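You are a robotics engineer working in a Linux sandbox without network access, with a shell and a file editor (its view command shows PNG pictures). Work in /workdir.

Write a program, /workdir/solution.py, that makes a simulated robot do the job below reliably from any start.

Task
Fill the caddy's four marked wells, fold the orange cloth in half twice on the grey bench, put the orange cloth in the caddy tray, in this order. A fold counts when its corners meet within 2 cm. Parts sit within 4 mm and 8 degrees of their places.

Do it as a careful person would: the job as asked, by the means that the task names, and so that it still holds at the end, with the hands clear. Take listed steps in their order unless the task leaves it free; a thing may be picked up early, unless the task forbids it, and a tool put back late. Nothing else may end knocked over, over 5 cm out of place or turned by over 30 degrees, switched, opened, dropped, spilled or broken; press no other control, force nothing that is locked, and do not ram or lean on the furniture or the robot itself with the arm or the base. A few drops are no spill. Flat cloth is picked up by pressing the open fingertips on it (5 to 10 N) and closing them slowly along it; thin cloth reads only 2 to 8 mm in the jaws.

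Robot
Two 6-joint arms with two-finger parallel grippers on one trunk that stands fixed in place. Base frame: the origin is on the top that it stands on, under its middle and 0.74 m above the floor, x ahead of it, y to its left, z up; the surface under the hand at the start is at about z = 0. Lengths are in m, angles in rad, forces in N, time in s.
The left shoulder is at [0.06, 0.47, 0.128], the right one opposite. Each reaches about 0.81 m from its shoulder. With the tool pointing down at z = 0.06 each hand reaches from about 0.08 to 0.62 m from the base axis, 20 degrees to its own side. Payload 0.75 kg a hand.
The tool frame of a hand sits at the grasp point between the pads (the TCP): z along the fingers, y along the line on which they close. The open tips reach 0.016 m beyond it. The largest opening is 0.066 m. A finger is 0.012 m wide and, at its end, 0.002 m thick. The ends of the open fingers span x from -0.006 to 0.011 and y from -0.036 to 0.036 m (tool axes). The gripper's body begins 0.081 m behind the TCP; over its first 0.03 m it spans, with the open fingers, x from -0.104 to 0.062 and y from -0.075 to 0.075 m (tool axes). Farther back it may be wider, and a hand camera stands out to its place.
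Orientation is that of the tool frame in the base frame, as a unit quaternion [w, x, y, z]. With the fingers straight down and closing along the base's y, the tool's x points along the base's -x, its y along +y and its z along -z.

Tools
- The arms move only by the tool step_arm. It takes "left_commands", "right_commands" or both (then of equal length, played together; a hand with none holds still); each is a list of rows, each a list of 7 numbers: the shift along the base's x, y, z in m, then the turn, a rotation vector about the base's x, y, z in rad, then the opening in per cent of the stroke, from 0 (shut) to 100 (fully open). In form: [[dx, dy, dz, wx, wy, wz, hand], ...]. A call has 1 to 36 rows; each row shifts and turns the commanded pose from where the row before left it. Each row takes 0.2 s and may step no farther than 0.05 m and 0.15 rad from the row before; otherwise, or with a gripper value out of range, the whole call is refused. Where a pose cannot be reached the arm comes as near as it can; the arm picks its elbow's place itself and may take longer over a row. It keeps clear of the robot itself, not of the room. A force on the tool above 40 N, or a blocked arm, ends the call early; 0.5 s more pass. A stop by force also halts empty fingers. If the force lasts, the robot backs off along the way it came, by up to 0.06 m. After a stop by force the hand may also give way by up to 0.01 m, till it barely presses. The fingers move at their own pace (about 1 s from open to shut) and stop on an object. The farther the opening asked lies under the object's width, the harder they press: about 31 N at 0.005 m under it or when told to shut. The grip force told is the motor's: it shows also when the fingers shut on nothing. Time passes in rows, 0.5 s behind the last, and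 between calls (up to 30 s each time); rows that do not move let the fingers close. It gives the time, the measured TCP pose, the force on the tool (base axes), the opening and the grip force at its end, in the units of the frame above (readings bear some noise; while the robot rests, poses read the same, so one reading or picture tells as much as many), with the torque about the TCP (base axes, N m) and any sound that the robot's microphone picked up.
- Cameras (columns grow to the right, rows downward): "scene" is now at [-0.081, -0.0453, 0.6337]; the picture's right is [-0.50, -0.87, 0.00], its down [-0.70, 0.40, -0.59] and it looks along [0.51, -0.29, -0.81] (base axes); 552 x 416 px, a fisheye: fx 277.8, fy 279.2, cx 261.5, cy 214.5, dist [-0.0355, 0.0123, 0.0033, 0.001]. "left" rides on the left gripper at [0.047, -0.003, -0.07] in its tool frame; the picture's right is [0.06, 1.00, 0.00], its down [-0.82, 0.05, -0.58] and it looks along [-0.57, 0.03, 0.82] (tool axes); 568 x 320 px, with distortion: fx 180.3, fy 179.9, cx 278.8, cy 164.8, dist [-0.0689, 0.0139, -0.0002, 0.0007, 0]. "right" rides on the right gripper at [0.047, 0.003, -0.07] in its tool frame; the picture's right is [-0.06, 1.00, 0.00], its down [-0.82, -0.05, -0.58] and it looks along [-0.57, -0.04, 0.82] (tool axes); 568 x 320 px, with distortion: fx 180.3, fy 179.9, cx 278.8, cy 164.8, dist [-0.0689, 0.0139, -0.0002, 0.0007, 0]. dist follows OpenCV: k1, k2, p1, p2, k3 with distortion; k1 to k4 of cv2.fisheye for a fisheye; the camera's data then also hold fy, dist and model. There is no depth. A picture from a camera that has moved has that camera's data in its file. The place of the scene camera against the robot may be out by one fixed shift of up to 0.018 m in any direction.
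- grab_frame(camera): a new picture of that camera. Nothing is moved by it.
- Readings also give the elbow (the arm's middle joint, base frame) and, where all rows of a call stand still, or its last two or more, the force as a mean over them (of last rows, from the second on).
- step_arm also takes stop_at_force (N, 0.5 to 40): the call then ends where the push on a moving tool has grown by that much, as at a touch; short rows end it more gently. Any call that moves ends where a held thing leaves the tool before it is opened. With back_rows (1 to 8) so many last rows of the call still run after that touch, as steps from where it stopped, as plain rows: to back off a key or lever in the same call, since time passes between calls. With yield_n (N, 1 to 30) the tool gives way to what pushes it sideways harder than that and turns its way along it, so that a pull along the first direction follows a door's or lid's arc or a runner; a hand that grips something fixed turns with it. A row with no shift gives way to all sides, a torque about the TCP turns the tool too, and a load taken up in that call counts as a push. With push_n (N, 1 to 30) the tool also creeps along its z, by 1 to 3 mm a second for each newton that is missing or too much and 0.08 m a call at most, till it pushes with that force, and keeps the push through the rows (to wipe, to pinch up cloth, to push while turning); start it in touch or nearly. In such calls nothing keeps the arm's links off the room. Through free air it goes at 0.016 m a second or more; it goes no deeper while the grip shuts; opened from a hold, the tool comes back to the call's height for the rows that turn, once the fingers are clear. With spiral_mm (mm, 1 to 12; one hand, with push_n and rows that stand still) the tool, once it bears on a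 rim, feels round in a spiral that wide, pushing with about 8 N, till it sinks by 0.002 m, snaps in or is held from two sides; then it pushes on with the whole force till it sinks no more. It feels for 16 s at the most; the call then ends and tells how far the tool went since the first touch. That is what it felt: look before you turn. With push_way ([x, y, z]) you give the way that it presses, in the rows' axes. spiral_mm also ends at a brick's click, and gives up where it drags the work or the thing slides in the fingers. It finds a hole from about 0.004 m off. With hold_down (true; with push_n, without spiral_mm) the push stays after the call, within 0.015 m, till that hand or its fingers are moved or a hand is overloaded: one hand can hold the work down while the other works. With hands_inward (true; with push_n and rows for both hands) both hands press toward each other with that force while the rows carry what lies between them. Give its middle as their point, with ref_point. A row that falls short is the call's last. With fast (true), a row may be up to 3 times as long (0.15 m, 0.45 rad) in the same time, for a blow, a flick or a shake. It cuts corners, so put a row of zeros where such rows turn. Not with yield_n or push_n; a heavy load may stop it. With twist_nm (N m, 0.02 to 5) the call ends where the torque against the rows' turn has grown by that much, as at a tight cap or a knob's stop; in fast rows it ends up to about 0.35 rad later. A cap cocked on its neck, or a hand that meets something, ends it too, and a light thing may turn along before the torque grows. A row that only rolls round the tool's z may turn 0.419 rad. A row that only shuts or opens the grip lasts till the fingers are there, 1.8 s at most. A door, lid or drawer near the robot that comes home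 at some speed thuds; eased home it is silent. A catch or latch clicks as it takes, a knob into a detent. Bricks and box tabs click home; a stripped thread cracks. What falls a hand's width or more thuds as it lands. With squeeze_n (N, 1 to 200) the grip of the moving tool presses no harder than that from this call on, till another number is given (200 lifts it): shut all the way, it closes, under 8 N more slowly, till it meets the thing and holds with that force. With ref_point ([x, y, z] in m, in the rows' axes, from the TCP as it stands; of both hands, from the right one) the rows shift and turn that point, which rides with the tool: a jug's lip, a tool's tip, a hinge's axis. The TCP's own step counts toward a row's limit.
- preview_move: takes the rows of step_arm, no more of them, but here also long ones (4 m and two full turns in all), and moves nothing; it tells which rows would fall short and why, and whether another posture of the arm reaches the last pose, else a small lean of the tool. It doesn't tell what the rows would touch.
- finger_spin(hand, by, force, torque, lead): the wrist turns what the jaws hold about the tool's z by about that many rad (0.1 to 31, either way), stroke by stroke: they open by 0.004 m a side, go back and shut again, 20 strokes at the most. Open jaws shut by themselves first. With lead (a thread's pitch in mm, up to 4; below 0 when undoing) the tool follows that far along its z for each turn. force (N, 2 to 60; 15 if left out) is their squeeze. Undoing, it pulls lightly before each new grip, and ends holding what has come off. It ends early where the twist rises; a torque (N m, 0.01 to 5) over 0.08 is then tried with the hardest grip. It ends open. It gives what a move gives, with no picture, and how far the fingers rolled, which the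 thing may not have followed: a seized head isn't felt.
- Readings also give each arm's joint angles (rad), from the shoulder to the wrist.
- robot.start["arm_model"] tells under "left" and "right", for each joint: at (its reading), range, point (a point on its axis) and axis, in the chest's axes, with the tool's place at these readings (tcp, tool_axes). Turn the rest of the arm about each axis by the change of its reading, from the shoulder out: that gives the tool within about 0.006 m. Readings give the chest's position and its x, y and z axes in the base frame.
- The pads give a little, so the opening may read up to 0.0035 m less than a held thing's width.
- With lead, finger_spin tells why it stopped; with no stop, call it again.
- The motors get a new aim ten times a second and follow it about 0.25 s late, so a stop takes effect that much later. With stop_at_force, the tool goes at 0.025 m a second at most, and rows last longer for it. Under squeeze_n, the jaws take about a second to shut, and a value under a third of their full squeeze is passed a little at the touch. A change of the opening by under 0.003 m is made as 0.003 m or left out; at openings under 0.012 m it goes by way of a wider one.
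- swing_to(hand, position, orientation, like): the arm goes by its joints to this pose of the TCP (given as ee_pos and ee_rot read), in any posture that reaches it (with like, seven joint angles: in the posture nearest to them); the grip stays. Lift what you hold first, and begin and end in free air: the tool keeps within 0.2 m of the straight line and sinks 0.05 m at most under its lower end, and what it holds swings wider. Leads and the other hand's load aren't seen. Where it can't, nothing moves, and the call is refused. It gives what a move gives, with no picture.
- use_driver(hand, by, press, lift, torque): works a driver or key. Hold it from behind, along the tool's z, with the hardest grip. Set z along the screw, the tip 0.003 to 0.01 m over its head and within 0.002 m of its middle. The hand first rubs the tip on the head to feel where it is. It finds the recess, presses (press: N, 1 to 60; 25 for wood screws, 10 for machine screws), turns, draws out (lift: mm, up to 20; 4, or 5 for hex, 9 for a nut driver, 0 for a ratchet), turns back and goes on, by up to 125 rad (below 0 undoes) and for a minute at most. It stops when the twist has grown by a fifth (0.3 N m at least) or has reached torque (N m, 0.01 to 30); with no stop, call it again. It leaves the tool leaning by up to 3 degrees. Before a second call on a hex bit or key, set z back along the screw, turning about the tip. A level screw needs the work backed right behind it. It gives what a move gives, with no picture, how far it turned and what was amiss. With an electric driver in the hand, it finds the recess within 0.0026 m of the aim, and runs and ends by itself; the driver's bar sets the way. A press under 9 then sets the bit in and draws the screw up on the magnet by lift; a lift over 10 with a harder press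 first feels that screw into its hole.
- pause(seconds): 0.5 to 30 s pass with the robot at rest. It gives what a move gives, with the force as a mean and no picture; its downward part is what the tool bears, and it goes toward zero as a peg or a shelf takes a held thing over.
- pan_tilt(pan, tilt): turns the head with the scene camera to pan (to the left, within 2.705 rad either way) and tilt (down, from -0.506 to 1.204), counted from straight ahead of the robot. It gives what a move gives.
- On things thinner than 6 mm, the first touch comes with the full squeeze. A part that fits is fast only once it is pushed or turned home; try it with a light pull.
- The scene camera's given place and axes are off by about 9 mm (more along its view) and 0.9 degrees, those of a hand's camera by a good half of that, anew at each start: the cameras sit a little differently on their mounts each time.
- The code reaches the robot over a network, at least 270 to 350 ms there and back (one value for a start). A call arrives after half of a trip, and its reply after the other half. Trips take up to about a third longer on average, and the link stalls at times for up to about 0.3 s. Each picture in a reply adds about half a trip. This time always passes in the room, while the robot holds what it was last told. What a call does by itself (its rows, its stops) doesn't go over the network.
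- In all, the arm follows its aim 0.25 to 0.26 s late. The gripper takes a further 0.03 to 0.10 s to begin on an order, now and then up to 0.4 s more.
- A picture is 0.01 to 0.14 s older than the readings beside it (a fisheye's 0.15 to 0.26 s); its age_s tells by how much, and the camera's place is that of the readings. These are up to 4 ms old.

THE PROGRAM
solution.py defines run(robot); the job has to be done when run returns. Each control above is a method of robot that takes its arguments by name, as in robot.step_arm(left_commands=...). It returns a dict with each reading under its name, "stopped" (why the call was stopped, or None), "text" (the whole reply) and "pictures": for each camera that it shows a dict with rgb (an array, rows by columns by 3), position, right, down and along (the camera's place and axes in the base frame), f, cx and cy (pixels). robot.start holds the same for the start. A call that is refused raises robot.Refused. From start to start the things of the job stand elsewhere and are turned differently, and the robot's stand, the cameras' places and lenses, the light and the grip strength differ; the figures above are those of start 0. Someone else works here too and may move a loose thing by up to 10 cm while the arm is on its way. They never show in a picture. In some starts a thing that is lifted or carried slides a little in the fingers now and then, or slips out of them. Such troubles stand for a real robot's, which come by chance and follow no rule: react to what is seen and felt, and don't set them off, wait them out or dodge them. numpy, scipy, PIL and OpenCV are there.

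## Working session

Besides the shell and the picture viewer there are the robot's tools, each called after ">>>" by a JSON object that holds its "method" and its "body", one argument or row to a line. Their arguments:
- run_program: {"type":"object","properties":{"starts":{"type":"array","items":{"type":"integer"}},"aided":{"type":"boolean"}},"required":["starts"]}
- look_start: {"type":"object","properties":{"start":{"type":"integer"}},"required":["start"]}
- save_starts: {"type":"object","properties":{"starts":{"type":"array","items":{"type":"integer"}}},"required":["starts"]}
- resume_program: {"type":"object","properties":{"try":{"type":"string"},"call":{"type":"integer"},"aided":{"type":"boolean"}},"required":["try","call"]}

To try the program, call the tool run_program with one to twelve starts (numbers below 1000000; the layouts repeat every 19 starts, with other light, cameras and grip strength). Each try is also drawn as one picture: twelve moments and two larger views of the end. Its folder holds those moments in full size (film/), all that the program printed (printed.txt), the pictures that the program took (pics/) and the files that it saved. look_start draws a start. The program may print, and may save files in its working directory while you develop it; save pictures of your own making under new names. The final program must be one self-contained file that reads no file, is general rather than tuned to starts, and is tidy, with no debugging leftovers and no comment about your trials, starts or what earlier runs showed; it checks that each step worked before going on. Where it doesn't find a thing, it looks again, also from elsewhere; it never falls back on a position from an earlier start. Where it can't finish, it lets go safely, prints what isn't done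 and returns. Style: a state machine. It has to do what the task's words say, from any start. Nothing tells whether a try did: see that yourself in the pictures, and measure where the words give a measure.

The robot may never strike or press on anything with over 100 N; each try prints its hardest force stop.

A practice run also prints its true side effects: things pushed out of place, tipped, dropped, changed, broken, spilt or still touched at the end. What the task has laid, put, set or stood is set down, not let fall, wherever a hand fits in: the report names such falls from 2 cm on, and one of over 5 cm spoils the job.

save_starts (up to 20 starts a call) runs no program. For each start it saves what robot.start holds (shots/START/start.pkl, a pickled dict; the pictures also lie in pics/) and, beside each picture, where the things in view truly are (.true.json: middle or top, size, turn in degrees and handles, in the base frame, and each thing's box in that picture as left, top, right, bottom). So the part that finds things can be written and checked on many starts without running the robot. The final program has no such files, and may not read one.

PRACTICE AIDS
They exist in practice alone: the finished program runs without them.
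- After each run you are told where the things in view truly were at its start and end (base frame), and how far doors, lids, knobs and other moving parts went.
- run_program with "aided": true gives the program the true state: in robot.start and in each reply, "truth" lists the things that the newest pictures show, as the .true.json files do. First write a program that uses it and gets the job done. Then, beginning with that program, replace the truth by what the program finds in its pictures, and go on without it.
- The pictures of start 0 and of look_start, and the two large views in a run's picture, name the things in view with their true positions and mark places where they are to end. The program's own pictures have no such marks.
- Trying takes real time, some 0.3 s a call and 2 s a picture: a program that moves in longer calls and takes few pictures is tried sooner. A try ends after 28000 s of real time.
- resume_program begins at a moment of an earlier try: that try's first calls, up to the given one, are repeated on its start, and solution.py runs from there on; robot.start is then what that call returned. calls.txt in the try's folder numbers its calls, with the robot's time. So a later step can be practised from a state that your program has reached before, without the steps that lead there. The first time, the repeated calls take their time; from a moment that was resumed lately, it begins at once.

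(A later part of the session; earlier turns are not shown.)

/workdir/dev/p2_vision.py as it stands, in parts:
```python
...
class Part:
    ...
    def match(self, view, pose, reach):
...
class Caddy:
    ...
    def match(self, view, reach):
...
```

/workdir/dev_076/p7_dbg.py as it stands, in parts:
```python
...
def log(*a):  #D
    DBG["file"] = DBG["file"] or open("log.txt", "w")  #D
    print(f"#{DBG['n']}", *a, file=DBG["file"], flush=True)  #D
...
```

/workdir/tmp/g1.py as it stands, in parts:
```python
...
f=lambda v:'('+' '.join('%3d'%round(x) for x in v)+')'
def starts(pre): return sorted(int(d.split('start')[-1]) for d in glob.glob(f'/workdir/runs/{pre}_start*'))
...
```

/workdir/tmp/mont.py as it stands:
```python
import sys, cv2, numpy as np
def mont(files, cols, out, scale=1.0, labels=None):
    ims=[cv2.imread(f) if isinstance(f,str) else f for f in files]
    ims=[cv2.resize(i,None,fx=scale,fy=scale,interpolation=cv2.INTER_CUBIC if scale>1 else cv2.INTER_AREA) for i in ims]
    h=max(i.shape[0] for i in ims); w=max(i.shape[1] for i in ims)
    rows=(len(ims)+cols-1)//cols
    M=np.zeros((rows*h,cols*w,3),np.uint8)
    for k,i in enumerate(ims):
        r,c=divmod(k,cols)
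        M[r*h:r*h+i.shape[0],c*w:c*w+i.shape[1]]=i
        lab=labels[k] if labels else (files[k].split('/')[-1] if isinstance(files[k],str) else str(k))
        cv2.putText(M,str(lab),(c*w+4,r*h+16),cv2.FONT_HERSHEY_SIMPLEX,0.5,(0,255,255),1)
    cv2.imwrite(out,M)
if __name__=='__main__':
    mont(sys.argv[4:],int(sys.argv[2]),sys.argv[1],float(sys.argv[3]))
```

```bash
cd /workdir; python tmp/q.py 080 | sed -E 's/low([12])\/[^ ]*/low\1/g'; grep -H VARIANT runs/080_start*/log.txt | sed 's/runs.080_//; s/.log.txt//' | tr '\n' ' '
```

```text
--0: #117 A0.26 dragF #131 A0.33 dragN #146 A0.62 #162 PINCH233 spread #183 A0.97 #198 PINCH224 low2 low2 low0/0.58,0.88 #225 **FOLD1[27,61] #228 A0.45 turn-96[ #237 A0.45 [29,60] #255 PINCH73 bare0.0 low2 low2 #280 **FOLD2[16,25,28,46,48] #284 A0.24 turn18[ #293 A0.24 [17,24,28,46,48,69] #306 CARRY #314 **END[33,49] #322 **END[49,52,62] #330 **END[51,51,60] #338 **END[43,53,58,65,67]
--2: #116 A0.32 dragF #130 A0.34 dragN #144 A0.55 dragF #157 A0.57 #173 PINCH108 spread #193 A0.72 dragF #204 A0.72 #219 PINCH134 spread #240 A0.71 dragF #254 A0.69 #271 PINCH147 #276!!the cloth is not in the fingers #280 A0.71 dragN #295 A0.73 #311 PINCH189 spread #332 A1.03 #347 PINCH199 low2 low2 low0/0.59,0.6 #366!!stopped in row 3 (right hand): the arm was blocked spread #389 A1.04 #404 PINCH216 low2 low2 low0/0.84,0.48 #429 **FOLD1[12,30] #432 A0.55 turn-90[ #441 A0.53 [12,29] #457 PINCH58 bare0.0 low2 low2 #475 **FOLD2[8,28,28,29,54,55] #479 A0.3 #492 CARRY #500 **END[12,19,27,28,44,52]
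--3: #124 A0.3 dragF #138 A0.61 dragN #152 A1.03 #168 PINCH238 low2 low2 low1 low1 low2 #209 **FOLD1[8,19] #212 A0.55 turn-92[ #221 A0.52 [8,19] #236 PINCH81 bare0.0 low1 low2 low2 #258 **FOLD2[7,18,22,61] #262 A0.26 turn-6[ #271 A0.26 [7,18,22,62] #283 CARRY #291 **END[13,16,27,69]
--4: #123 A0.31 dragF #137 A0.53 dragN #150 A0.76 #167 PINCH225 spread #191 A0.98 dragN #204 A0.97 #222 PINCH232 low2 low2 low2 low2 low0/0.75,0.83 #257 **FOLD1[4,5] #260 A0.47 turn80[ #269 A0.47 [3,4] #285 PINCH74 bare0.0 low2 low2 #305 **FOLD2[16,20,21,24,26,27] #309 A0.28 turn4[ #318 A0.28 [17,20,22,24,26,26] #330 CARRY #338 **END[15,18,21,22,24,27]
--6: #123 A0.28 dragF #137 A0.53 dragN #151 A0.44 dragF #165 A0.48 dragN #179 A0.74 #194 PINCH180 spread #215 A0.71 dragN #229 A0.71 #245 PINCH216 spread #266 A0.94 #281 PINCH229 low2 low2 low2 low2 low2 low2 low2 #340 **FOLD1[14,28] #343 A0.5 turn-109[ #352 A0.48 [11,26] turn-13[ #361 A0.48 [11,25] #377 PINCH79 bare0.0 low2 low2 #395 **FOLD2[8,13,16,19,20,21] #399 A0.26 #411 CARRY #419 **END[13,14,15,17,26,28]
--7: #147 A0.27 dragF #161 A0.44 dragN #175 A0.58 dragF #187 A0.6 #202 PINCH87 spread #223 A0.74 dragF #237 A0.76 dragN #251 A0.71 #266 PINCH170 spread #287 A0.99 #302 PINCH210 low2 low2 low1 #328 **FOLD1[17,31] #331 A0.52 turn-96[ #340 A0.51 [15,30] #356 PINCH85 bare0.0 low0/ low1 low2 low2 #387 **FOLD2[14,16,16,23,27,31] #391 A0.27 turn-36[ #400 A0.28 [14,15,16,23,27,30] #403!!stopped in row 13 (right hand): the force on the t #407 A0.28 #422 CARRY #430 **END[14,18,19,23,30,31]
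--8: #158 A0.29 dragF #172 A0.8 dragN #186 A0.66 dragF #197 A0.88 #212 PINCH229 spread #234 A0.99 #249 PINCH225 low2 low2 low2 low0/0.57,0.94 #278 **FOLD1[20,66] #281 A0.49 turn-89[ #290 A0.47 [18,66] #306 PINCH79 bare0.0 low2 low2 #327 **FOLD2[8,24,29,63] #331 A0.24 turn-12[ #340 A0.25 [15,17,29,61,66] #352 CARRY #360 **END[17,22,39,59]
--9: #128 A0.27 dragF #142 A0.58 dragN #156 A0.49 dragF #170 A0.51 dragN #184 A0.67 #200 PINCH215 spread #224 A1.02 #240 PINCH219 low2 low2 low0/0.85,0.92 #265 **FOLD1[16,19] #268 A0.49 turn93[ #277 A0.5 [15,17] #292 PINCH46 bare0.0 low1 low2 low2 low2 #320 **FOLD2[4,14,15,15,27,28] #324 A0.27 turn-4[ #333 A0.26 [4,14,14,15,26,28] #344 CARRY #352 **END[6,16,18,23,39,39]
--10: #142 A0.38 dragF #156 A0.53 dragN #170 A0.62 #186 PINCH237 spread #206 A1.0 #222 PINCH235 low1 low2 low2 low2 low2 low0/0.92,0.48 #260 **FOLD1[23,27] #263 A0.47 turn85[ #272 A0.46 [27,32] #288 PINCH58 bare0.0 low2 low2 #304!!stopped in row 8 (right hand): the force on the to #308 A0.23 turn-33[ #317 A0.23 [19,21,22,43,43,53] #331 CARRY #339 **END[15,43] #347 **END[16,43] #355 **END[7,46] #363 **END[11,59]
--13: #137 A0.3 dragF #151 A0.37 dragN #165 A0.52 #180 PINCH237 spread #200 A0.97 #215 PINCH230 low2 low2 low1 low0/0.76,0.47 #253 **FOLD1[9,14] #256 A0.49 turn97[ #265 A0.49 [9,18] #282 PINCH81 bare0.0 low2 low2 #307 **FOLD2[14,15,16,20,23,30] #311 A0.27 turn8[ #320 A0.27 [13,16,17,20,20,30] #332 CARRY #340 **END[14,16,16,16,20,26]
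--14: #185 A0.3 dragF #199 A0.42 dragN #213 A0.53 #228 PINCH227 spread #249 A1.03 #264 PINCH219 low0/ low0/ spread #294 A1.03 #309 PINCH234 low2 low2 low1 #332 **FOLD1[8,12] #335 A0.53 turn93[ #344 A0.54 [6,12] #359 PINCH77 bare0.0 low2 low2 #384 **FOLD2[2,4,6,8,9,11] #388 A0.28 turn-13[ #397 A0.28 [3,4,6,8,10,11] #409 CARRY #417 **END[3,5,6,8,10,12]
--15: #105 A0.33 dragF #119 A0.54 dragN #133 A0.71 dragF #147 A0.93 dragN #161 A0.72 #176 PINCH250 spread #197 A1.04 #213 PINCH232 low2 low2 low2 low2 low0/0.29,0.44 #243 **FOLD1[10,49] #246 A0.45 turn102[ #255 A0.46 [14,50] #271 PINCH62 bare0.0 low2 low2 low2 #298 **FOLD2[11,16,26,58,66] #302 A0.24 turn24[ #311 A0.24 [11,16,27,58,65] #324 CARRY #332 **END[15,21,31,56,63]
start0:#260 VARIANT 0 start10:#293 VARIANT 0 start13:#287 VARIANT 0 start14:#364 VARIANT 0 start15:#276 VARIANT 0 start2:#462 VARIANT 1 start3:#244 VARIANT 1 start4:#290 VARIANT 1 start6:#382 VARIANT 1 start7:#367 VARIANT 0 start8:#311 VARIANT 1 start9:#300 VARIANT 1 
```

```bash
cd /workdir; cat > tmp/g7.py <<'EOF'
# fold-1 story with fingertips
import sys,re,numpy as np
from g1 import starts,f
def rows(pre,s):
    out=[]
    for l in open(f'/workdir/runs/{pre}_start{s}/log.txt'):
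        n=int(l.split()[0][1:]) if re.match(r'#\d+ ',l) else None
        if n is None: continue
        if re.match(r'#\d+ T ',l):
            c=np.array([[int(v) for v in g.split()] for g in re.findall(r'\[([-\d ]+)\]',l.split('meet')[0])],float); out.append(dict(tag=l.split()[2],c=c,n=n,l=l))
        elif re.match(r'#\d+   tips',l):
            t=np.array([[float(v) for v in g.split(',')] for g in re.findall(r'array\(\[(.*?)\]\)',l)[:2]])*1000
            out[-1]['tips']=t; out[-1]['extra']=l.split(')] ')[-1].strip() if ')] ' in l else ''
        elif re.match(r'#\d+ (PINCH|LOWER|AIM|MISS|SETBACK|VARIANT|== STATE|HOLD)',l): out.append(dict(tag=l.split()[1] if '==' not in l else 'S:'+l.split()[3],c=None,n=n,l=l))
    return out
if __name__=='__main__':
  pre=sys.argv[1]
  for s in sys.argv[2:] or starts(pre):
    L=rows(pre,s)
    for i in [i for i,x in enumerate(L) if x['tag']=='FOLD1']:
        j=max(k for k in range(i) if L[k]['tag']=='hang'); c=L[j]['c']; o=np.argsort(-c[:,2]); up=sorted(o[:2],key=lambda k:-c[k,1]); c=L[i]['c']; lo=sorted(o[2:],key=lambda k:-c[k,1])
        left=(c[lo[0]]-c[lo[1]])*[1,1,0]; left/=np.linalg.norm(left); sg=-np.sign(c[lo,0].mean()-365); along=np.cross(left,[0,0,1])*sg; R=np.array([along,left,[0,0,1]])
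        p=max(k for k in range(j) if L[k]['tag']=='PINCH'); ins=re.findall(r'float64\((.*?)\)',L[p]['l'])
        print('--',s,'sense',int(sg),'PINCH',L[p]['l'].split()[2],[round(1000*float(x)) for x in ins[:2]],ins[2:],'yaw',round(np.degrees(np.arctan2(-left[0],left[1]))))
        k=max(k for k in range(i) if L[k]['tag']=='short'); c0=L[k]['c']
        for x in L[k:i]:
            if x['c'] is not None and x['tag'] in('short','high','down','opened','free','ironed'):
                c=x['c']; t=x.get('tips')
                print('  %3d %-6s'%(x['n'],x['tag']),'up-lo',f(R@(c[up[0]]-c[lo[0]])),f(R@(c[up[1]]-c[lo[1]])),'lo moved',f(R@(c[lo[0]]-c0[lo[0]])),f(R@(c[lo[1]]-c0[lo[1]])), ('tip-lo '+f(R@(t[0]-c[lo[0]]))+f(R@(t[1]-c[lo[1]]))) if t is not None and x['tag']!='opened' else '')
            elif x['tag'] in('AIM','MISS'): print('      ',re.sub(r'array|\s+',' ',x['l'].split(' ',1)[1]))
            elif x['tag']=='LOWER': print('       LOWER',x['l'].split()[2],re.findall(r'float64\((\d\.\d+)\)',x['l']),[re.sub(r'\s+','',g) for g in re.findall(r'\(\d, array\((\[.*?\])',x['l'])])
EOF
cd tmp; python g7.py 080 0 8 15 2 7 10
```

```text
-- 0 sense 1 PINCH 224 [18, 7] ['0.87', '0.85'] yaw 5
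  201 short  up-lo ( 76  16  51) ( 64  14  60) lo moved (  0   0   0) (  0   0   0) 
       LOWER 2 ['0.5', '0.92'] ['[4,0,1]', '[-2,0,5]']
  207 high   up-lo ( 27  11  43) ( 43   6  51) lo moved (  0   0   0) (  0   0   0) tip-lo ( 34 -12  39)( 41  14  36)
       LOWER 2 ['0.58', '0.88'] ['[2,-1,1]', '[-2,0,5]']
       AIM [0.8 0.1 0. ] 
  213 down   up-lo ( 21   7  10) ( 36  -3   8) lo moved (  1   1   2) (  3   7   4) tip-lo ( 29 -13   0)( 34   6  -7)
       LOWER 0 ['0.58', '0.88'] ['[3,0,3]', '[0,7,9]']
       MISS [ ([-1.3, 1.1, 0. ]),  ([-4.1, 0.6, 0. ])] 
  216 opened up-lo ( 14  -2  15) ( 58   8  11) lo moved ( 11   6   0) ( 12  -1   0) 
  217 free   up-lo ( 44   1  18) ( 61   6   8) lo moved (  6  -4   0) (  7  -5   0) 
  223 opened up-lo (-10  -7  17) ( 60   7  -4) lo moved (  3 -11   0) ( 12  -4   1) 
  225 ironed up-lo (  8  -4  26) ( 61  10   2) lo moved ( -2  -7   0) (  5  -8  -2) 
-- 8 sense 1 PINCH 225 [18, 1] ['0.83', '0.31'] yaw -3
  252 short  up-lo ( 71  31  39) ( 60  25  57) lo moved (  0   0   0) (  0   0   0) 
       LOWER 2 ['0.63', '0.92'] ['[0,0,13]', '[0,3,5]']
  256 high   up-lo ( 37  18  33) ( 49  12  52) lo moved ( -3  -6   0) (-12  -7   0) tip-lo ( 43  -2  29)( 49  16  35)
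       LOWER 2 ['0.63', '0.93'] ['[0,1,13]', '[1,4,5]']
       AIM [-7.7 -8. 0. ] 
  260 high   up-lo ( 33  13  31) ( 45   7  50) lo moved ( -1  -9   0) (-17 -11   0) tip-lo ( 39  -7  27)( 44  11  33)
       LOWER 2 ['0.57', '0.94'] ['[1,0,13]', '[0,3,5]']
       AIM [-2.6 -3.3 0. ] 
  266 down   up-lo ( 25   3  -3) ( 39   4  18) lo moved (  0  -2  -4) (-21 -10  -1) tip-lo ( 29 -16  -6)( 38   9   2)
       LOWER 0 ['0.57', '0.94'] ['[2,7,9]', '[-4,4,4]']
       MISS [ ([-0.2, -0.7, 0. ]),  ([-2.8, -2.1, 0. ])] 
  269 opened up-lo ( 26   2  -7) ( 42   8  17) lo moved (  7   4  -4) (-14  -2   5) 
  270 free   up-lo ( -8 -10 -11) ( 60   8  12) lo moved (  0 -12  -1) (-23 -11   1) 
  276 opened up-lo (-11 -14  -8) ( 61  12  -4) lo moved (  5  -9  -4) (-20 -12   1) 
  278 ironed up-lo (-12 -14  -9) ( 66  10   3) lo moved ( -1 -11  -3) (-27 -16   0) 
-- 15 sense -1 PINCH 232 [17, 20] ['0.91', '0.23'] yaw -12
  216 short  up-lo ( 77  25  47) ( 48  31  72) lo moved (  0   0   0) (  0   0   0) 
       LOWER 2 ['0.25', '0.79'] ['[-3,-10,10]', '[-1,1,10]']
  219 high   up-lo ( 40  10  34) ( 41  14  55) lo moved ( -3 -12   0) ( -3 -12   0) tip-lo ( 38  -7  32)( 41  23  30)
       LOWER 2 ['0.3', '0.67'] ['[-4,-10,10]', '[-3,0,10]']
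       AIM [ 1.6 -11.6 0. ] 
  222 high   up-lo ( 41  12  32) ( 39  14  54) lo moved ( -6 -24   0) ( -5 -25   0) tip-lo ( 39  -6  30)( 39  24  30)
       LOWER 2 ['0.3', '0.68'] ['[-5,-9,10]', '[-3,0,10]']
       AIM [ 1. -13.6 0. ] 
  226 high   up-lo ( 40  12  30) ( 40  12  55) lo moved (-11 -38   0) ( -8 -36   0) tip-lo ( 38  -5  28)( 40  21  31)
       LOWER 2 ['0.29', '0.44'] ['[-4,-9,10]', '[-3,-1,10]']
       AIM [ 0.7 -11.8 0. ] 
  231 down   up-lo ( 38  11  -6) ( 22   7  12) lo moved (-26 -49   0) ( -2 -38   5) tip-lo ( 37  -6  -8)( 22  17 -12)
       LOWER 0 ['0.29', '0.44'] ['[8,-23,10]', '[-9,-2,15]']
       MISS [ ([-4.4, 2.7, 0. ]),  ([-2.6, -3.2, 0. ])] 
  234 opened up-lo ( 30  13   5) ( -2   5   3) lo moved (-29 -50   1) ( -2 -39   3) 
  235 free   up-lo ( 38  12   1) ( -3   6   2) lo moved (-27 -48   2) ( -2 -42   3) 
  241 opened up-lo (  9  12  15) ( -5   5  -1) lo moved (-33 -50  -2) ( -4 -41  -3) 
  243 ironed up-lo ( 47  11   5) ( -6   6   6) lo moved (-32 -46  -1) ( -4 -41  -9) 
-- 2 sense 1 PINCH 216 [20, 14] ['0.88', '0.54'] yaw 1
  407 short  up-lo ( 78  -5  51) ( 74  -4  37) lo moved (  0   0   0) (  0   0   0) 
       LOWER 2 ['0.81', '0.52'] ['[-3,-1,2]', '[11,-1,14]']
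  411 high   up-lo ( 45   5  47) ( 34   8  35) lo moved ( -3   0   0) (  0   0  -1) tip-lo ( 46 -11  41)( 29  19  27)
       LOWER 2 ['0.84', '0.48'] ['[-2,-4,2]', '[4,-2,13]']
       AIM [1.8 3.1 0. ] 
  417 down   up-lo ( 32   7   5) ( 25   9  -7) lo moved ( -3   1   1) (  8   5   8) tip-lo ( 33 -10  -1)( 19  21 -15)
       LOWER 0 ['0.84', '0.48'] ['[-2,-3,3]', '[12,3,22]']
       MISS [ ([1.2, 1.3, 0. ]),  ([-0.7, -2.6, 0. ])] 
  420 opened up-lo ( 27   6  -1) ( 10  10   0) lo moved (  2   2   0) (  1   1   2) 
  421 free   up-lo ( 26   7   0) (  9  12   1) lo moved ( -3   2   0) ( -5  -3   2) 
  427 opened up-lo ( 30   5   0) (  4  15   1) lo moved (  1   2   0) ( -5  -5  -4) 
  429 ironed up-lo ( 30   6  -1) (  2  12   3) lo moved ( -5   0   1) (-10  -9  -6) 
-- 7 sense 1 PINCH 210 [20, 24] ['0.9', '0.72'] yaw 6
  305 short  up-lo ( 84 -11  40) ( 75  -5  43) lo moved (  0   0   0) (  0   0   0) 
       LOWER 2 ['0.87', '0.9'] ['[2,5,8]', '[-1,0,8]']
  310 high   up-lo ( 48  -1  35) ( 35   6  33) lo moved (-10   1   0) (  0   1   0) tip-lo ( 47 -20  33)( 40  26  30)
       LOWER 2 ['0.86', '0.93'] ['[1,3,8]', '[-1,0,8]']
       AIM [-5.2 2.5 0. ] 
  316 down   up-lo ( 37   0  -3) ( 26   7  -1) lo moved (-17   4   0) (  6   6  -1) tip-lo ( 37 -19  -5)( 30  27  -4)
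       LOWER 1 ['0.86', '0.94'] ['[-9,-1,8]', '[1,-1,7]']
       MISS [ ([1.9, 6.1, 0. ]),  ([1.6, 3. , 0. ])] 
  319 opened up-lo ( 32  -1  -6) ( 15  16  -3) lo moved (-13   3   0) ( 11   5  -2) 
  320 free   up-lo ( 28  -1  -5) ( 12  11  -3) lo moved (-18   5   0) (  4   3   0) 
  326 opened up-lo ( 32  -1  -6) ( 11  12  -3) lo moved (-14   3   1) (  8   3  -2) 
  328 ironed up-lo ( 31  -1  -5) ( 13  11  -4) lo moved (-20   2   0) (  3  -1   0) 
-- 10 sense -1 PINCH 235 [8, 24] ['0.14', '0.88'] yaw 5
  230 short  up-lo ( 64 -29  59) ( 84 -27  43) lo moved (  0   0   0) (  0   0   0) 
       LOWER 2 ['0.92', '0.62'] ['[1,-3,6]', '[-14,-22,13]']
  234 high   up-lo ( 50 -15  46) ( 20  -9  15) lo moved (-10   8   0) ( -2   7  -1) tip-lo ( 48 -14  32)( 24  18  25)
       LOWER 2 ['0.89', '0.29'] ['[1,-5,6]', '[-8,-18,12]']
       AIM [1.8 9.4 0. ] 
  238 high   up-lo ( 47 -13  47) ( 26  -8  15) lo moved (-15  16   0) ( -1  15  -1) tip-lo ( 46 -13  34)( 30  19  25)
       LOWER 2 ['0.89', '0.28'] ['[2,-4,6]', '[-8,-19,12]']
       AIM [1.7 7.9 0. ] 
  242 high   up-lo ( 46  -8  48) ( 23  -3  20) lo moved (-21  20   0) (  0  18  -1) tip-lo ( 44  -9  34)( 28  25  30)
       LOWER 2 ['0.92', '0.48'] ['[1,-4,6]', '[-9,-16,12]']
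       AIM [2.4 3.3 0. ] 
  248 down   up-lo ( 35 -13  10) ( 21  -3  -6) lo moved (-23  26   0) ( -6  23  -3) tip-lo ( 33 -13  -4)( 24  25   2)
       LOWER 0 ['0.92', '0.48'] ['[3,2,6]', '[-4,-11,10]']
       MISS [ ([-1.9, 1.3, 0. ]),  ([-1. , -1.9, 0. ])] 
  251 opened up-lo (  6 -28   9) (  3  11  19) lo moved (-22  28  -1) ( -4  26  -1) 
  252 free   up-lo (  5 -27   9) ( 31   1   7) lo moved (-21  31  -1) ( -8  30  -1) 
  258 opened up-lo ( -1 -26   5) ( -1  10  17) lo moved (-20  29  -1) (-12  29 -12) 
  260 ironed up-lo (  1 -27   0) ( 22  -1   9) lo moved (-20  32  -1) (-15  31  -5) 
```

```bash
cd /workdir; cat tmp/after.py; cat tmp/raw.py; ls runs/080_start0/ | head -5; ls runs/080_start0/*.jpg | sed 's/.*\///' | tr '\n' ' '; ls runs/080_start0/pics | tail -30 | tr '\n' ' '
```

```text
# after.py PREFIX regex offsets letters cols scale starts...: debug pictures near the first log line matching
import sys,re,glob,os
sys.path.insert(0,'/workdir/tmp')
from mont import mont
pre,rx,count,letters,cols,scale=sys.argv[1:7]; fs=[];lb=[]
for s in sys.argv[7:]:
    r=f'/workdir/runs/{pre}_start{s}'; m=re.search(rf'^#(\d+) .*{rx}',open(r+'/log.txt').read(),re.M)
    if not m: continue
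    f=sorted((x for x in glob.glob(f'{r}/[{letters}]0*.jpg') if int(x[-8:-4])>=int(m[1])),key=lambda x:x[-8:-4])[:int(count)]
    fs+=f; lb+=[f'{s}:{x[-9:-4]}' for x in f]
mont(fs,int(cols),'/workdir/tmp/a.png',float(scale),lb)
# raw.py PREFIX cols scale start:n ... raw pictures by the log's call number
import sys,glob,pickle,os
sys.path.insert(0,'/workdir/tmp')
from mont import mont
pre,cols,scale=sys.argv[1:4]; fs=[];lb=[]
for a in sys.argv[4:]:
    s,ns=a.split(':'); r=f'/workdir/runs/{pre}_start{s}'; f=open(r+'/data.pkl','rb'); grabs=[]
    try:
        while 1:
            d=pickle.load(f)
            if d['name']=='grab_frame': grabs.append(d['n'])
    except EOFError: pass
    pics=sorted(glob.glob(r+'/pics/*.png'),key=lambda x:int(os.path.basename(x).split('_')[0]))[-len(grabs):]
    for n in ns.split(','):
        i=min(range(len(grabs)),key=lambda i:abs(grabs[i]-int(n))); fs.append(pics[i]); lb.append(f'{s}:{grabs[i]}')
mont(fs,int(cols),'/workdir/tmp/a.png',float(scale),lb)
calls.txt
d0005.jpg
d0007.jpg
d0013.jpg
d0015.jpg
d0005.jpg d0007.jpg d0013.jpg d0015.jpg d0017.jpg d0019.jpg d0023.jpg d0025.jpg d0027.jpg d0035.jpg d0037.jpg d0042.jpg d0044.jpg d0046.jpg d0049.jpg d0053.jpg d0056.jpg d0058.jpg d0066.jpg d0068.jpg d0073.jpg d0075.jpg d0077.jpg d0080.jpg d0082.jpg d0090.jpg d0092.jpg d0097.jpg d0099.jpg d0101.jpg d0105.jpg d0107.jpg d0109.jpg h0119.jpg h0121.jpg h0133.jpg h0135.jpg h0148.jpg h0149.jpg h0151.jpg h0152.jpg h0185.jpg h0186.jpg h0188.jpg h0189.jpg h0202.jpg h0203.jpg h0208.jpg h0209.jpg h0214.jpg h0215.jpg h0239.jpg h0240.jpg h0242.jpg h0243.jpg h0259.jpg h0260.jpg h0265.jpg h0266.jpg h0295.jpg s0117.jpg s0131.jpg s0146.jpg s0183.jpg s0228.jpg s0237.jpg s0284.jpg s0293.jpg w0257.jpg w0281.jpg w0306.jpg w0314.jpg w0322.jpg w0330.jpg w0338.jpg 296_left.json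 296_left.png 298_left.json 298_left.png 299_right.json 299_right.png 304_left.json 304_left.png 305_right.json 305_right.png 321_left.json 321_left.png 324_scene.json 324_scene.png 333_scene.json 333_scene.png 335_right.json 335_right.png 346_right.json 346_right.png 355_right.json 355_right.png 363_right.json 363_right.png 372_right.json 372_right.png 380_right.json 380_right.png 383_scene.json 383_scene.png 
```

```bash
cd /workdir; python tmp/raw.py 080 3 1.0 0:208,209,215,228,242,243 8:261,262,268,281,293,294
```

```text
(no output)
```

View /workdir/tmp/a.png

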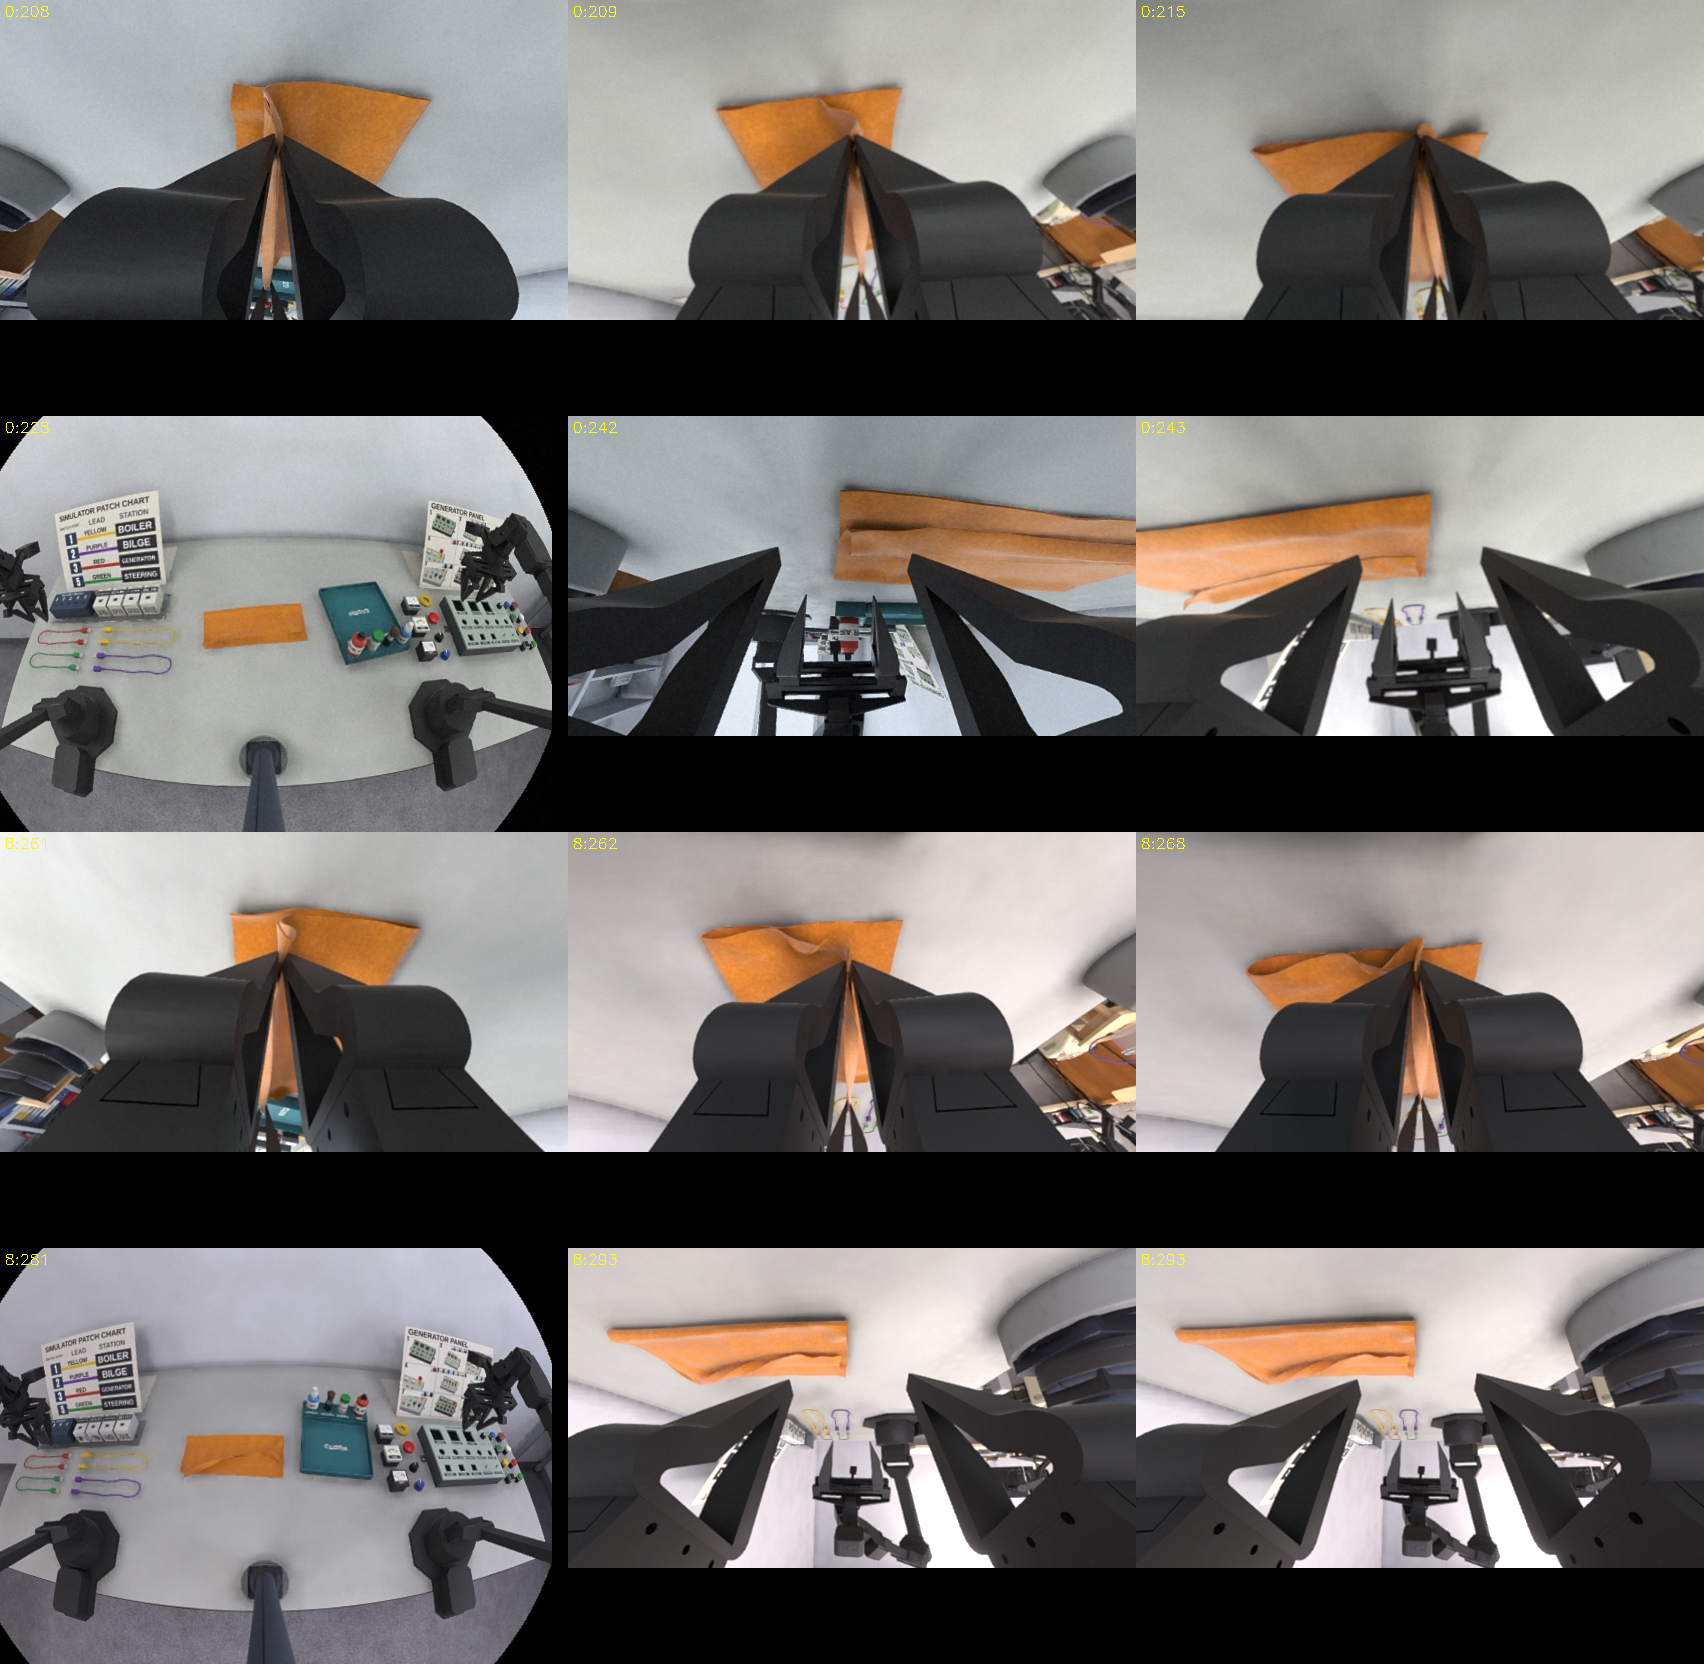

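```bash
cd /workdir; cat > tmp/g8.py <<'EOF'
# fold-2 story: corners relative to a0 (lower, near end), x along the strip, y left
import sys,re,numpy as np
from g1 import starts,f
from g7 import rows
pre=sys.argv[1]
for s in sys.argv[2:] or starts(pre):
    L=rows(pre,s); I=[i for i,x in enumerate(L) if x['tag']=='FOLD2']; 
    for i in I:
        j=max(k for k in range(i) if L[k]['tag']=='hang'); c=L[j]['c']; o=np.argsort(-c[:,2]); b,a=o[:2],o[2:]
        k=max(k for k in range(i) if L[k]['tag']=='before'); c=L[k]['c']; a0,a1=sorted(a,key=lambda n:c[n,0]); b0,b1=sorted(b,key=lambda n:c[n,0])
        al=(c[a1]-c[a0])*[1,1,0]; al/=np.linalg.norm(al); R=np.array([al,np.cross([0,0,1],al),[0,0,1]])
        v=[x['l'].split()[-1] for x in L[k:i] if x['tag']=='VARIANT']; p=[x['l'] for x in L[k:i] if x['tag']=='PINCH'][0]
        print('--',s,'variant',v,'PINCH',p.split()[2],[round(1000*float(x)) for x in re.findall(r'float64\((.*?)\)',p)[:2]],'before b0-a0',f(R@(c[b0]-c[a0])),'b1-a1',f(R@(c[b1]-c[a1])))
        c0=None
        for x in L[k:i+1]:
            if x['c'] is not None and x['tag'] in('over','high','down','free','ironed'):
                c=x['c']; t=x.get('tips'); c0=c if c0 is None else c0; R=np.diag([-1,1,1.]) if 0 else np.eye(3)
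                print('  %3d %-6s'%(x['n'],x['tag']),'b0',f(c[b0]-c[a0]),'a1',f(c[a1]-c[a0]),'b1',f(c[b1]-c[a0]),'a0 moved',f(c[a0]-c0[a0]),('tip '+f(t[0]-c[a0])) if t is not None else '')
EOF
cd tmp; python g8.py 080
```

```text
-- 0 variant ['0'] PINCH 73 [22, 27] before b0-a0 (  9 -59   2) b1-a1 ( -1 -21  21)
  258 over   b0 ( 20 -47   2) a1 ( 33  29 -61) b1 ( 33  14 -37) a0 moved (  0   0   0) 
  264 high   b0 ( 11 -49   8) a1 ( 42  12 -52) b1 ( 41   2 -27) a0 moved ( -9  17 -10) tip (  1  -5 -17)
  270 down   b0 ( 31 -21  17) a1 ( 35  19 -22) b1 ( 33  -1  -2) a0 moved (  2   8 -40) tip (  2  -6 -16)
  272 free   b0 ( 40 -54 -38) a1 ( 15   6 -38) b1 ( 20 -16 -25) a0 moved ( 21  21 -24) 
  280 ironed b0 (  5 -48  -7) a1 (-22  17  -7) b1 (-15  -7   0) a0 moved ( 55  11 -55) 
-- 2 variant ['1'] PINCH 58 [22, 24] before b0-a0 ( 11   1   5) b1-a1 (  6 -28  -1)
  460 over   b0 ( 17  12   5) a1 ( 47   0 -46) b1 ( 53 -29 -47) a0 moved (  0   0   0) 
  463 high   b0 ( 18  14   0) a1 ( 54   1 -42) b1 ( 60 -28 -43) a0 moved ( -7  -1  -4) tip (  1 -19  -6)
  466 down   b0 ( 18  13  -1) a1 ( 48  -4 -20) b1 ( 53 -32 -18) a0 moved ( -1   4 -26) tip (  1 -19  -7)
  468 free   b0 ( 23  -1 -21) a1 ( 44 -12 -19) b1 ( 51 -40 -19) a0 moved (  4  16 -27) 
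  475 ironed b0 ( -3  -2  -8) a1 ( 19 -20  -6) b1 ( 25 -49  -6) a0 moved ( 28  23 -40) 
-- 3 variant ['1'] PINCH 81 [25, 23] before b0-a0 ( 13  14   0) b1-a1 ( -1  -6   6)
  239 over   b0 (  0  14   8) a1 ( 24  55 -35) b1 ( 24  48 -28) a0 moved (  0   0   0) 
  246 high   b0 ( -2  15   8) a1 ( 49  27 -33) b1 ( 49  20 -27) a0 moved (-25  31  -2) tip (  7  -8   7)
  249 down   b0 ( -2  14   8) a1 ( 37  23  -7) b1 ( 37  17   0) a0 moved (-18  37 -28) tip (  7  -9   6)
  251 free   b0 ( 30  27 -23) a1 ( 28  25 -35) b1 ( 28  19 -33) a0 moved (  0  46   0) 
  258 ironed b0 ( 49  36   9) a1 ( 64  40  -7) b1 ( 64  34  -2) a0 moved (-39  32 -28) 
-- 4 variant ['1'] PINCH 74 [22, 26] before b0-a0 (  1  -3   2) b1-a1 ( -3   2  -2)
  288 over   b0 ( 11  -1  16) a1 ( 45  -2 -38) b1 ( 39   1 -40) a0 moved (  0   0   0) 
  293 high   b0 ( 16  -1  12) a1 ( 50  -6 -41) b1 ( 44  -3 -43) a0 moved ( -5   4   3) tip (  5 -23  -5)
  296 down   b0 ( 16  -1  12) a1 ( 46  -8 -19) b1 ( 41  -4 -23) a0 moved ( -2   6 -18) tip (  5 -23  -5)
  298 free   b0 ( 36   0  -8) a1 ( 32  -7 -26) b1 ( 30  13 -30) a0 moved ( 13   6 -11) 
  305 ironed b0 ( 21   6 -11) a1 ( 12 -10 -21) b1 ( 11  11 -23) a0 moved ( 31   6 -18) 
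-- 6 variant ['1'] PINCH 79 [19, 29] before b0-a0 (  7 -25   3) b1-a1 ( -5 -11  -2)
  380 over   b0 (  6 -26   3) a1 ( 45  10 -39) b1 ( 41  -3 -42) a0 moved (  0   0   0) 
  383 high   b0 (  7 -26   1) a1 ( 44   7 -38) b1 ( 40  -6 -41) a0 moved (  1   3  -1) tip (  0 -16  -4)
  386 down   b0 (  7 -26   1) a1 ( 38   3 -15) b1 ( 35  -8 -20) a0 moved (  9   3 -22) tip (  0 -16  -4)
  388 free   b0 ( 31 -14 -11) a1 ( 17  -5 -17) b1 ( 14 -17 -20) a0 moved ( 31  13 -22) 
  395 ironed b0 ( 16 -13  -4) a1 (  1  -7  -4) b1 ( -2 -20  -6) a0 moved ( 46  14 -36) 
-- 7 variant ['0'] PINCH 85 [22, 24] before b0-a0 ( 10 -11  -3) b1-a1 (  0 -30  -6)
  359 over   b0 ( -2  -8  -9) a1 ( 16  40 -51) b1 ( 23  10 -56) a0 moved (  0   0   0) 
  370 high   b0 (  4  -6  -9) a1 ( 41  11 -46) b1 ( 49 -18 -51) a0 moved (-27  46  -4) tip (  7 -19 -16)
  377 down   b0 (  3  -7  -8) a1 ( 31  13 -19) b1 ( 38  -5 -16) a0 moved (-14  44 -36) tip (  6 -18 -16)
  379 free   b0 ( 21  11  -2) a1 (  6  -1 -10) b1 ( 14 -16  -9) a0 moved (  6  61 -48) 
  387 ironed b0 ( 13   4  -6) a1 ( -4 -12 -10) b1 (  5 -26  -9) a0 moved ( 12  74 -48) 
-- 8 variant ['1'] PINCH 79 [20, 27] before b0-a0 (  5 -66   0) b1-a1 (-13  10  -9)
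  309 over   b0 ( 28 -81 -34) a1 ( 33   6 -37) b1 ( 20  16 -45) a0 moved (  0   0   0) 
  315 high   b0 ( 46 -78 -23) a1 ( 52  -9 -32) b1 ( 39   2 -40) a0 moved (-19  15  -5) tip (  3 -23  -4)
  318 down   b0 ( 46 -80  -5) a1 ( 54 -13 -18) b1 ( 41  -1 -22) a0 moved (-21  19 -19) tip (  5 -22  -5)
  320 free   b0 ( 30 -79  -4) a1 ( 35 -19 -16) b1 ( 21  -7 -24) a0 moved ( -1  25 -22) 
  327 ironed b0 ( 16 -83  11) a1 ( 21 -21   1) b1 (  4  -5  -6) a0 moved ( 13  27 -40) 
-- 9 variant ['1'] PINCH 46 [25, 26] before b0-a0 ( 10 -10  -6) b1-a1 (  5  -9  14)
  295 over   b0 ( 13 -10  11) a1 ( 40  42 -49) b1 ( 45  32 -32) a0 moved (  0   0   0) 
  302 high   b0 ( 16  -8   7) a1 ( 42  35 -46) b1 ( 47  25 -29) a0 moved ( -2   7  -3) tip (  6 -17  -7)
  308 high   b0 ( 16  -8   6) a1 ( 42  27 -45) b1 ( 47  17 -28) a0 moved ( -2  15  -4) tip (  6 -18  -8)
  311 down   b0 ( 16  -8   7) a1 ( 37  27 -26) b1 ( 41  16  -6) a0 moved (  3  15 -23) tip (  5 -18  -7)
  313 free   b0 ( 16   0 -14) a1 (  9  30 -31) b1 ( 15  21 -16) a0 moved ( 31  12 -18) 
  320 ironed b0 (  2   2   4) a1 ( -8  23 -12) b1 (  1  15  -4) a0 moved ( 47  18 -37) 
-- 13 variant ['0'] PINCH 81 [21, 19] before b0-a0 (  0   7   6) b1-a1 ( -6  17  -2)
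  285 over   b0 ( -2  10   7) a1 ( 32  11 -46) b1 ( 28  28 -47) a0 moved (  0   0   0) 
  291 high   b0 ( -5  10   7) a1 ( 43  -5 -39) b1 ( 41  12 -42) a0 moved (-11  16  -7) tip (  3  -9  -9)
  297 down   b0 ( -5   9   8) a1 ( 26  -1 -13) b1 ( 24  21 -16) a0 moved (  7  14 -34) tip (  3 -10  -7)
  299 free   b0 ( 16  17  -3) a1 ( 11  -8 -13) b1 (  6  13 -13) a0 moved ( 22  23 -37) 
  307 ironed b0 ( 13  18  -6) a1 (  3 -10 -11) b1 ( -1  10 -11) a0 moved ( 30  21 -39) 
-- 14 variant ['0'] PINCH 77 [22, 23] before b0-a0 ( 10  -3   7) b1-a1 ( -5   3  -3)
  362 over   b0 (  2   5  25) a1 ( 44  30 -20) b1 ( 38  32 -22) a0 moved (  0   0   0) 
  368 high   b0 ( -8   5  25) a1 ( 38  18 -12) b1 ( 35  20 -13) a0 moved (  7  15  -7) tip (  5 -13  14)
  374 down   b0 (  0   6  18) a1 ( 29  18   4) b1 ( 29  16  10) a0 moved ( 15  17 -25) tip ( 12 -13   9)
  376 free   b0 ( 18   4   4) a1 ( 12   7  -2) b1 ( 13   8   1) a0 moved ( 35  29 -21) 
  384 ironed b0 ( 10   5   0) a1 (  5   6  -4) b1 (  6   7  -2) a0 moved ( 44  26 -20) 
-- 15 variant ['0'] PINCH 62 [22, 22] before b0-a0 (-10 -49   7) b1-a1 (-13   6   1)
  274 over   b0 ( -8 -33  13) a1 ( 34 -24 -51) b1 ( 21 -16 -49) a0 moved (  0   0   0) 
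  279 high   b0 (-15 -32   7) a1 ( 45 -13 -41) b1 ( 31  -3 -37) a0 moved (-12 -13  -9) tip ( -6 -23 -14)
  283 high   b0 (-16 -31   6) a1 ( 40   0 -42) b1 ( 26  10 -39) a0 moved ( -7 -26  -7) tip ( -5 -22 -14)
  288 down   b0 (-12 -35   9) a1 ( 33   3 -10) b1 ( 14   9 -13) a0 moved (  2 -23 -44) tip ( -7 -24 -13)
  290 free   b0 ( 24 -55 -15) a1 (  5  11 -14) b1 (-13  18 -14) a0 moved ( 29 -29 -41) 
  298 ironed b0 (  6 -58  -5) a1 (-10   6  -1) b1 (-26   6  -1) a0 moved ( 44 -28 -55) 
```

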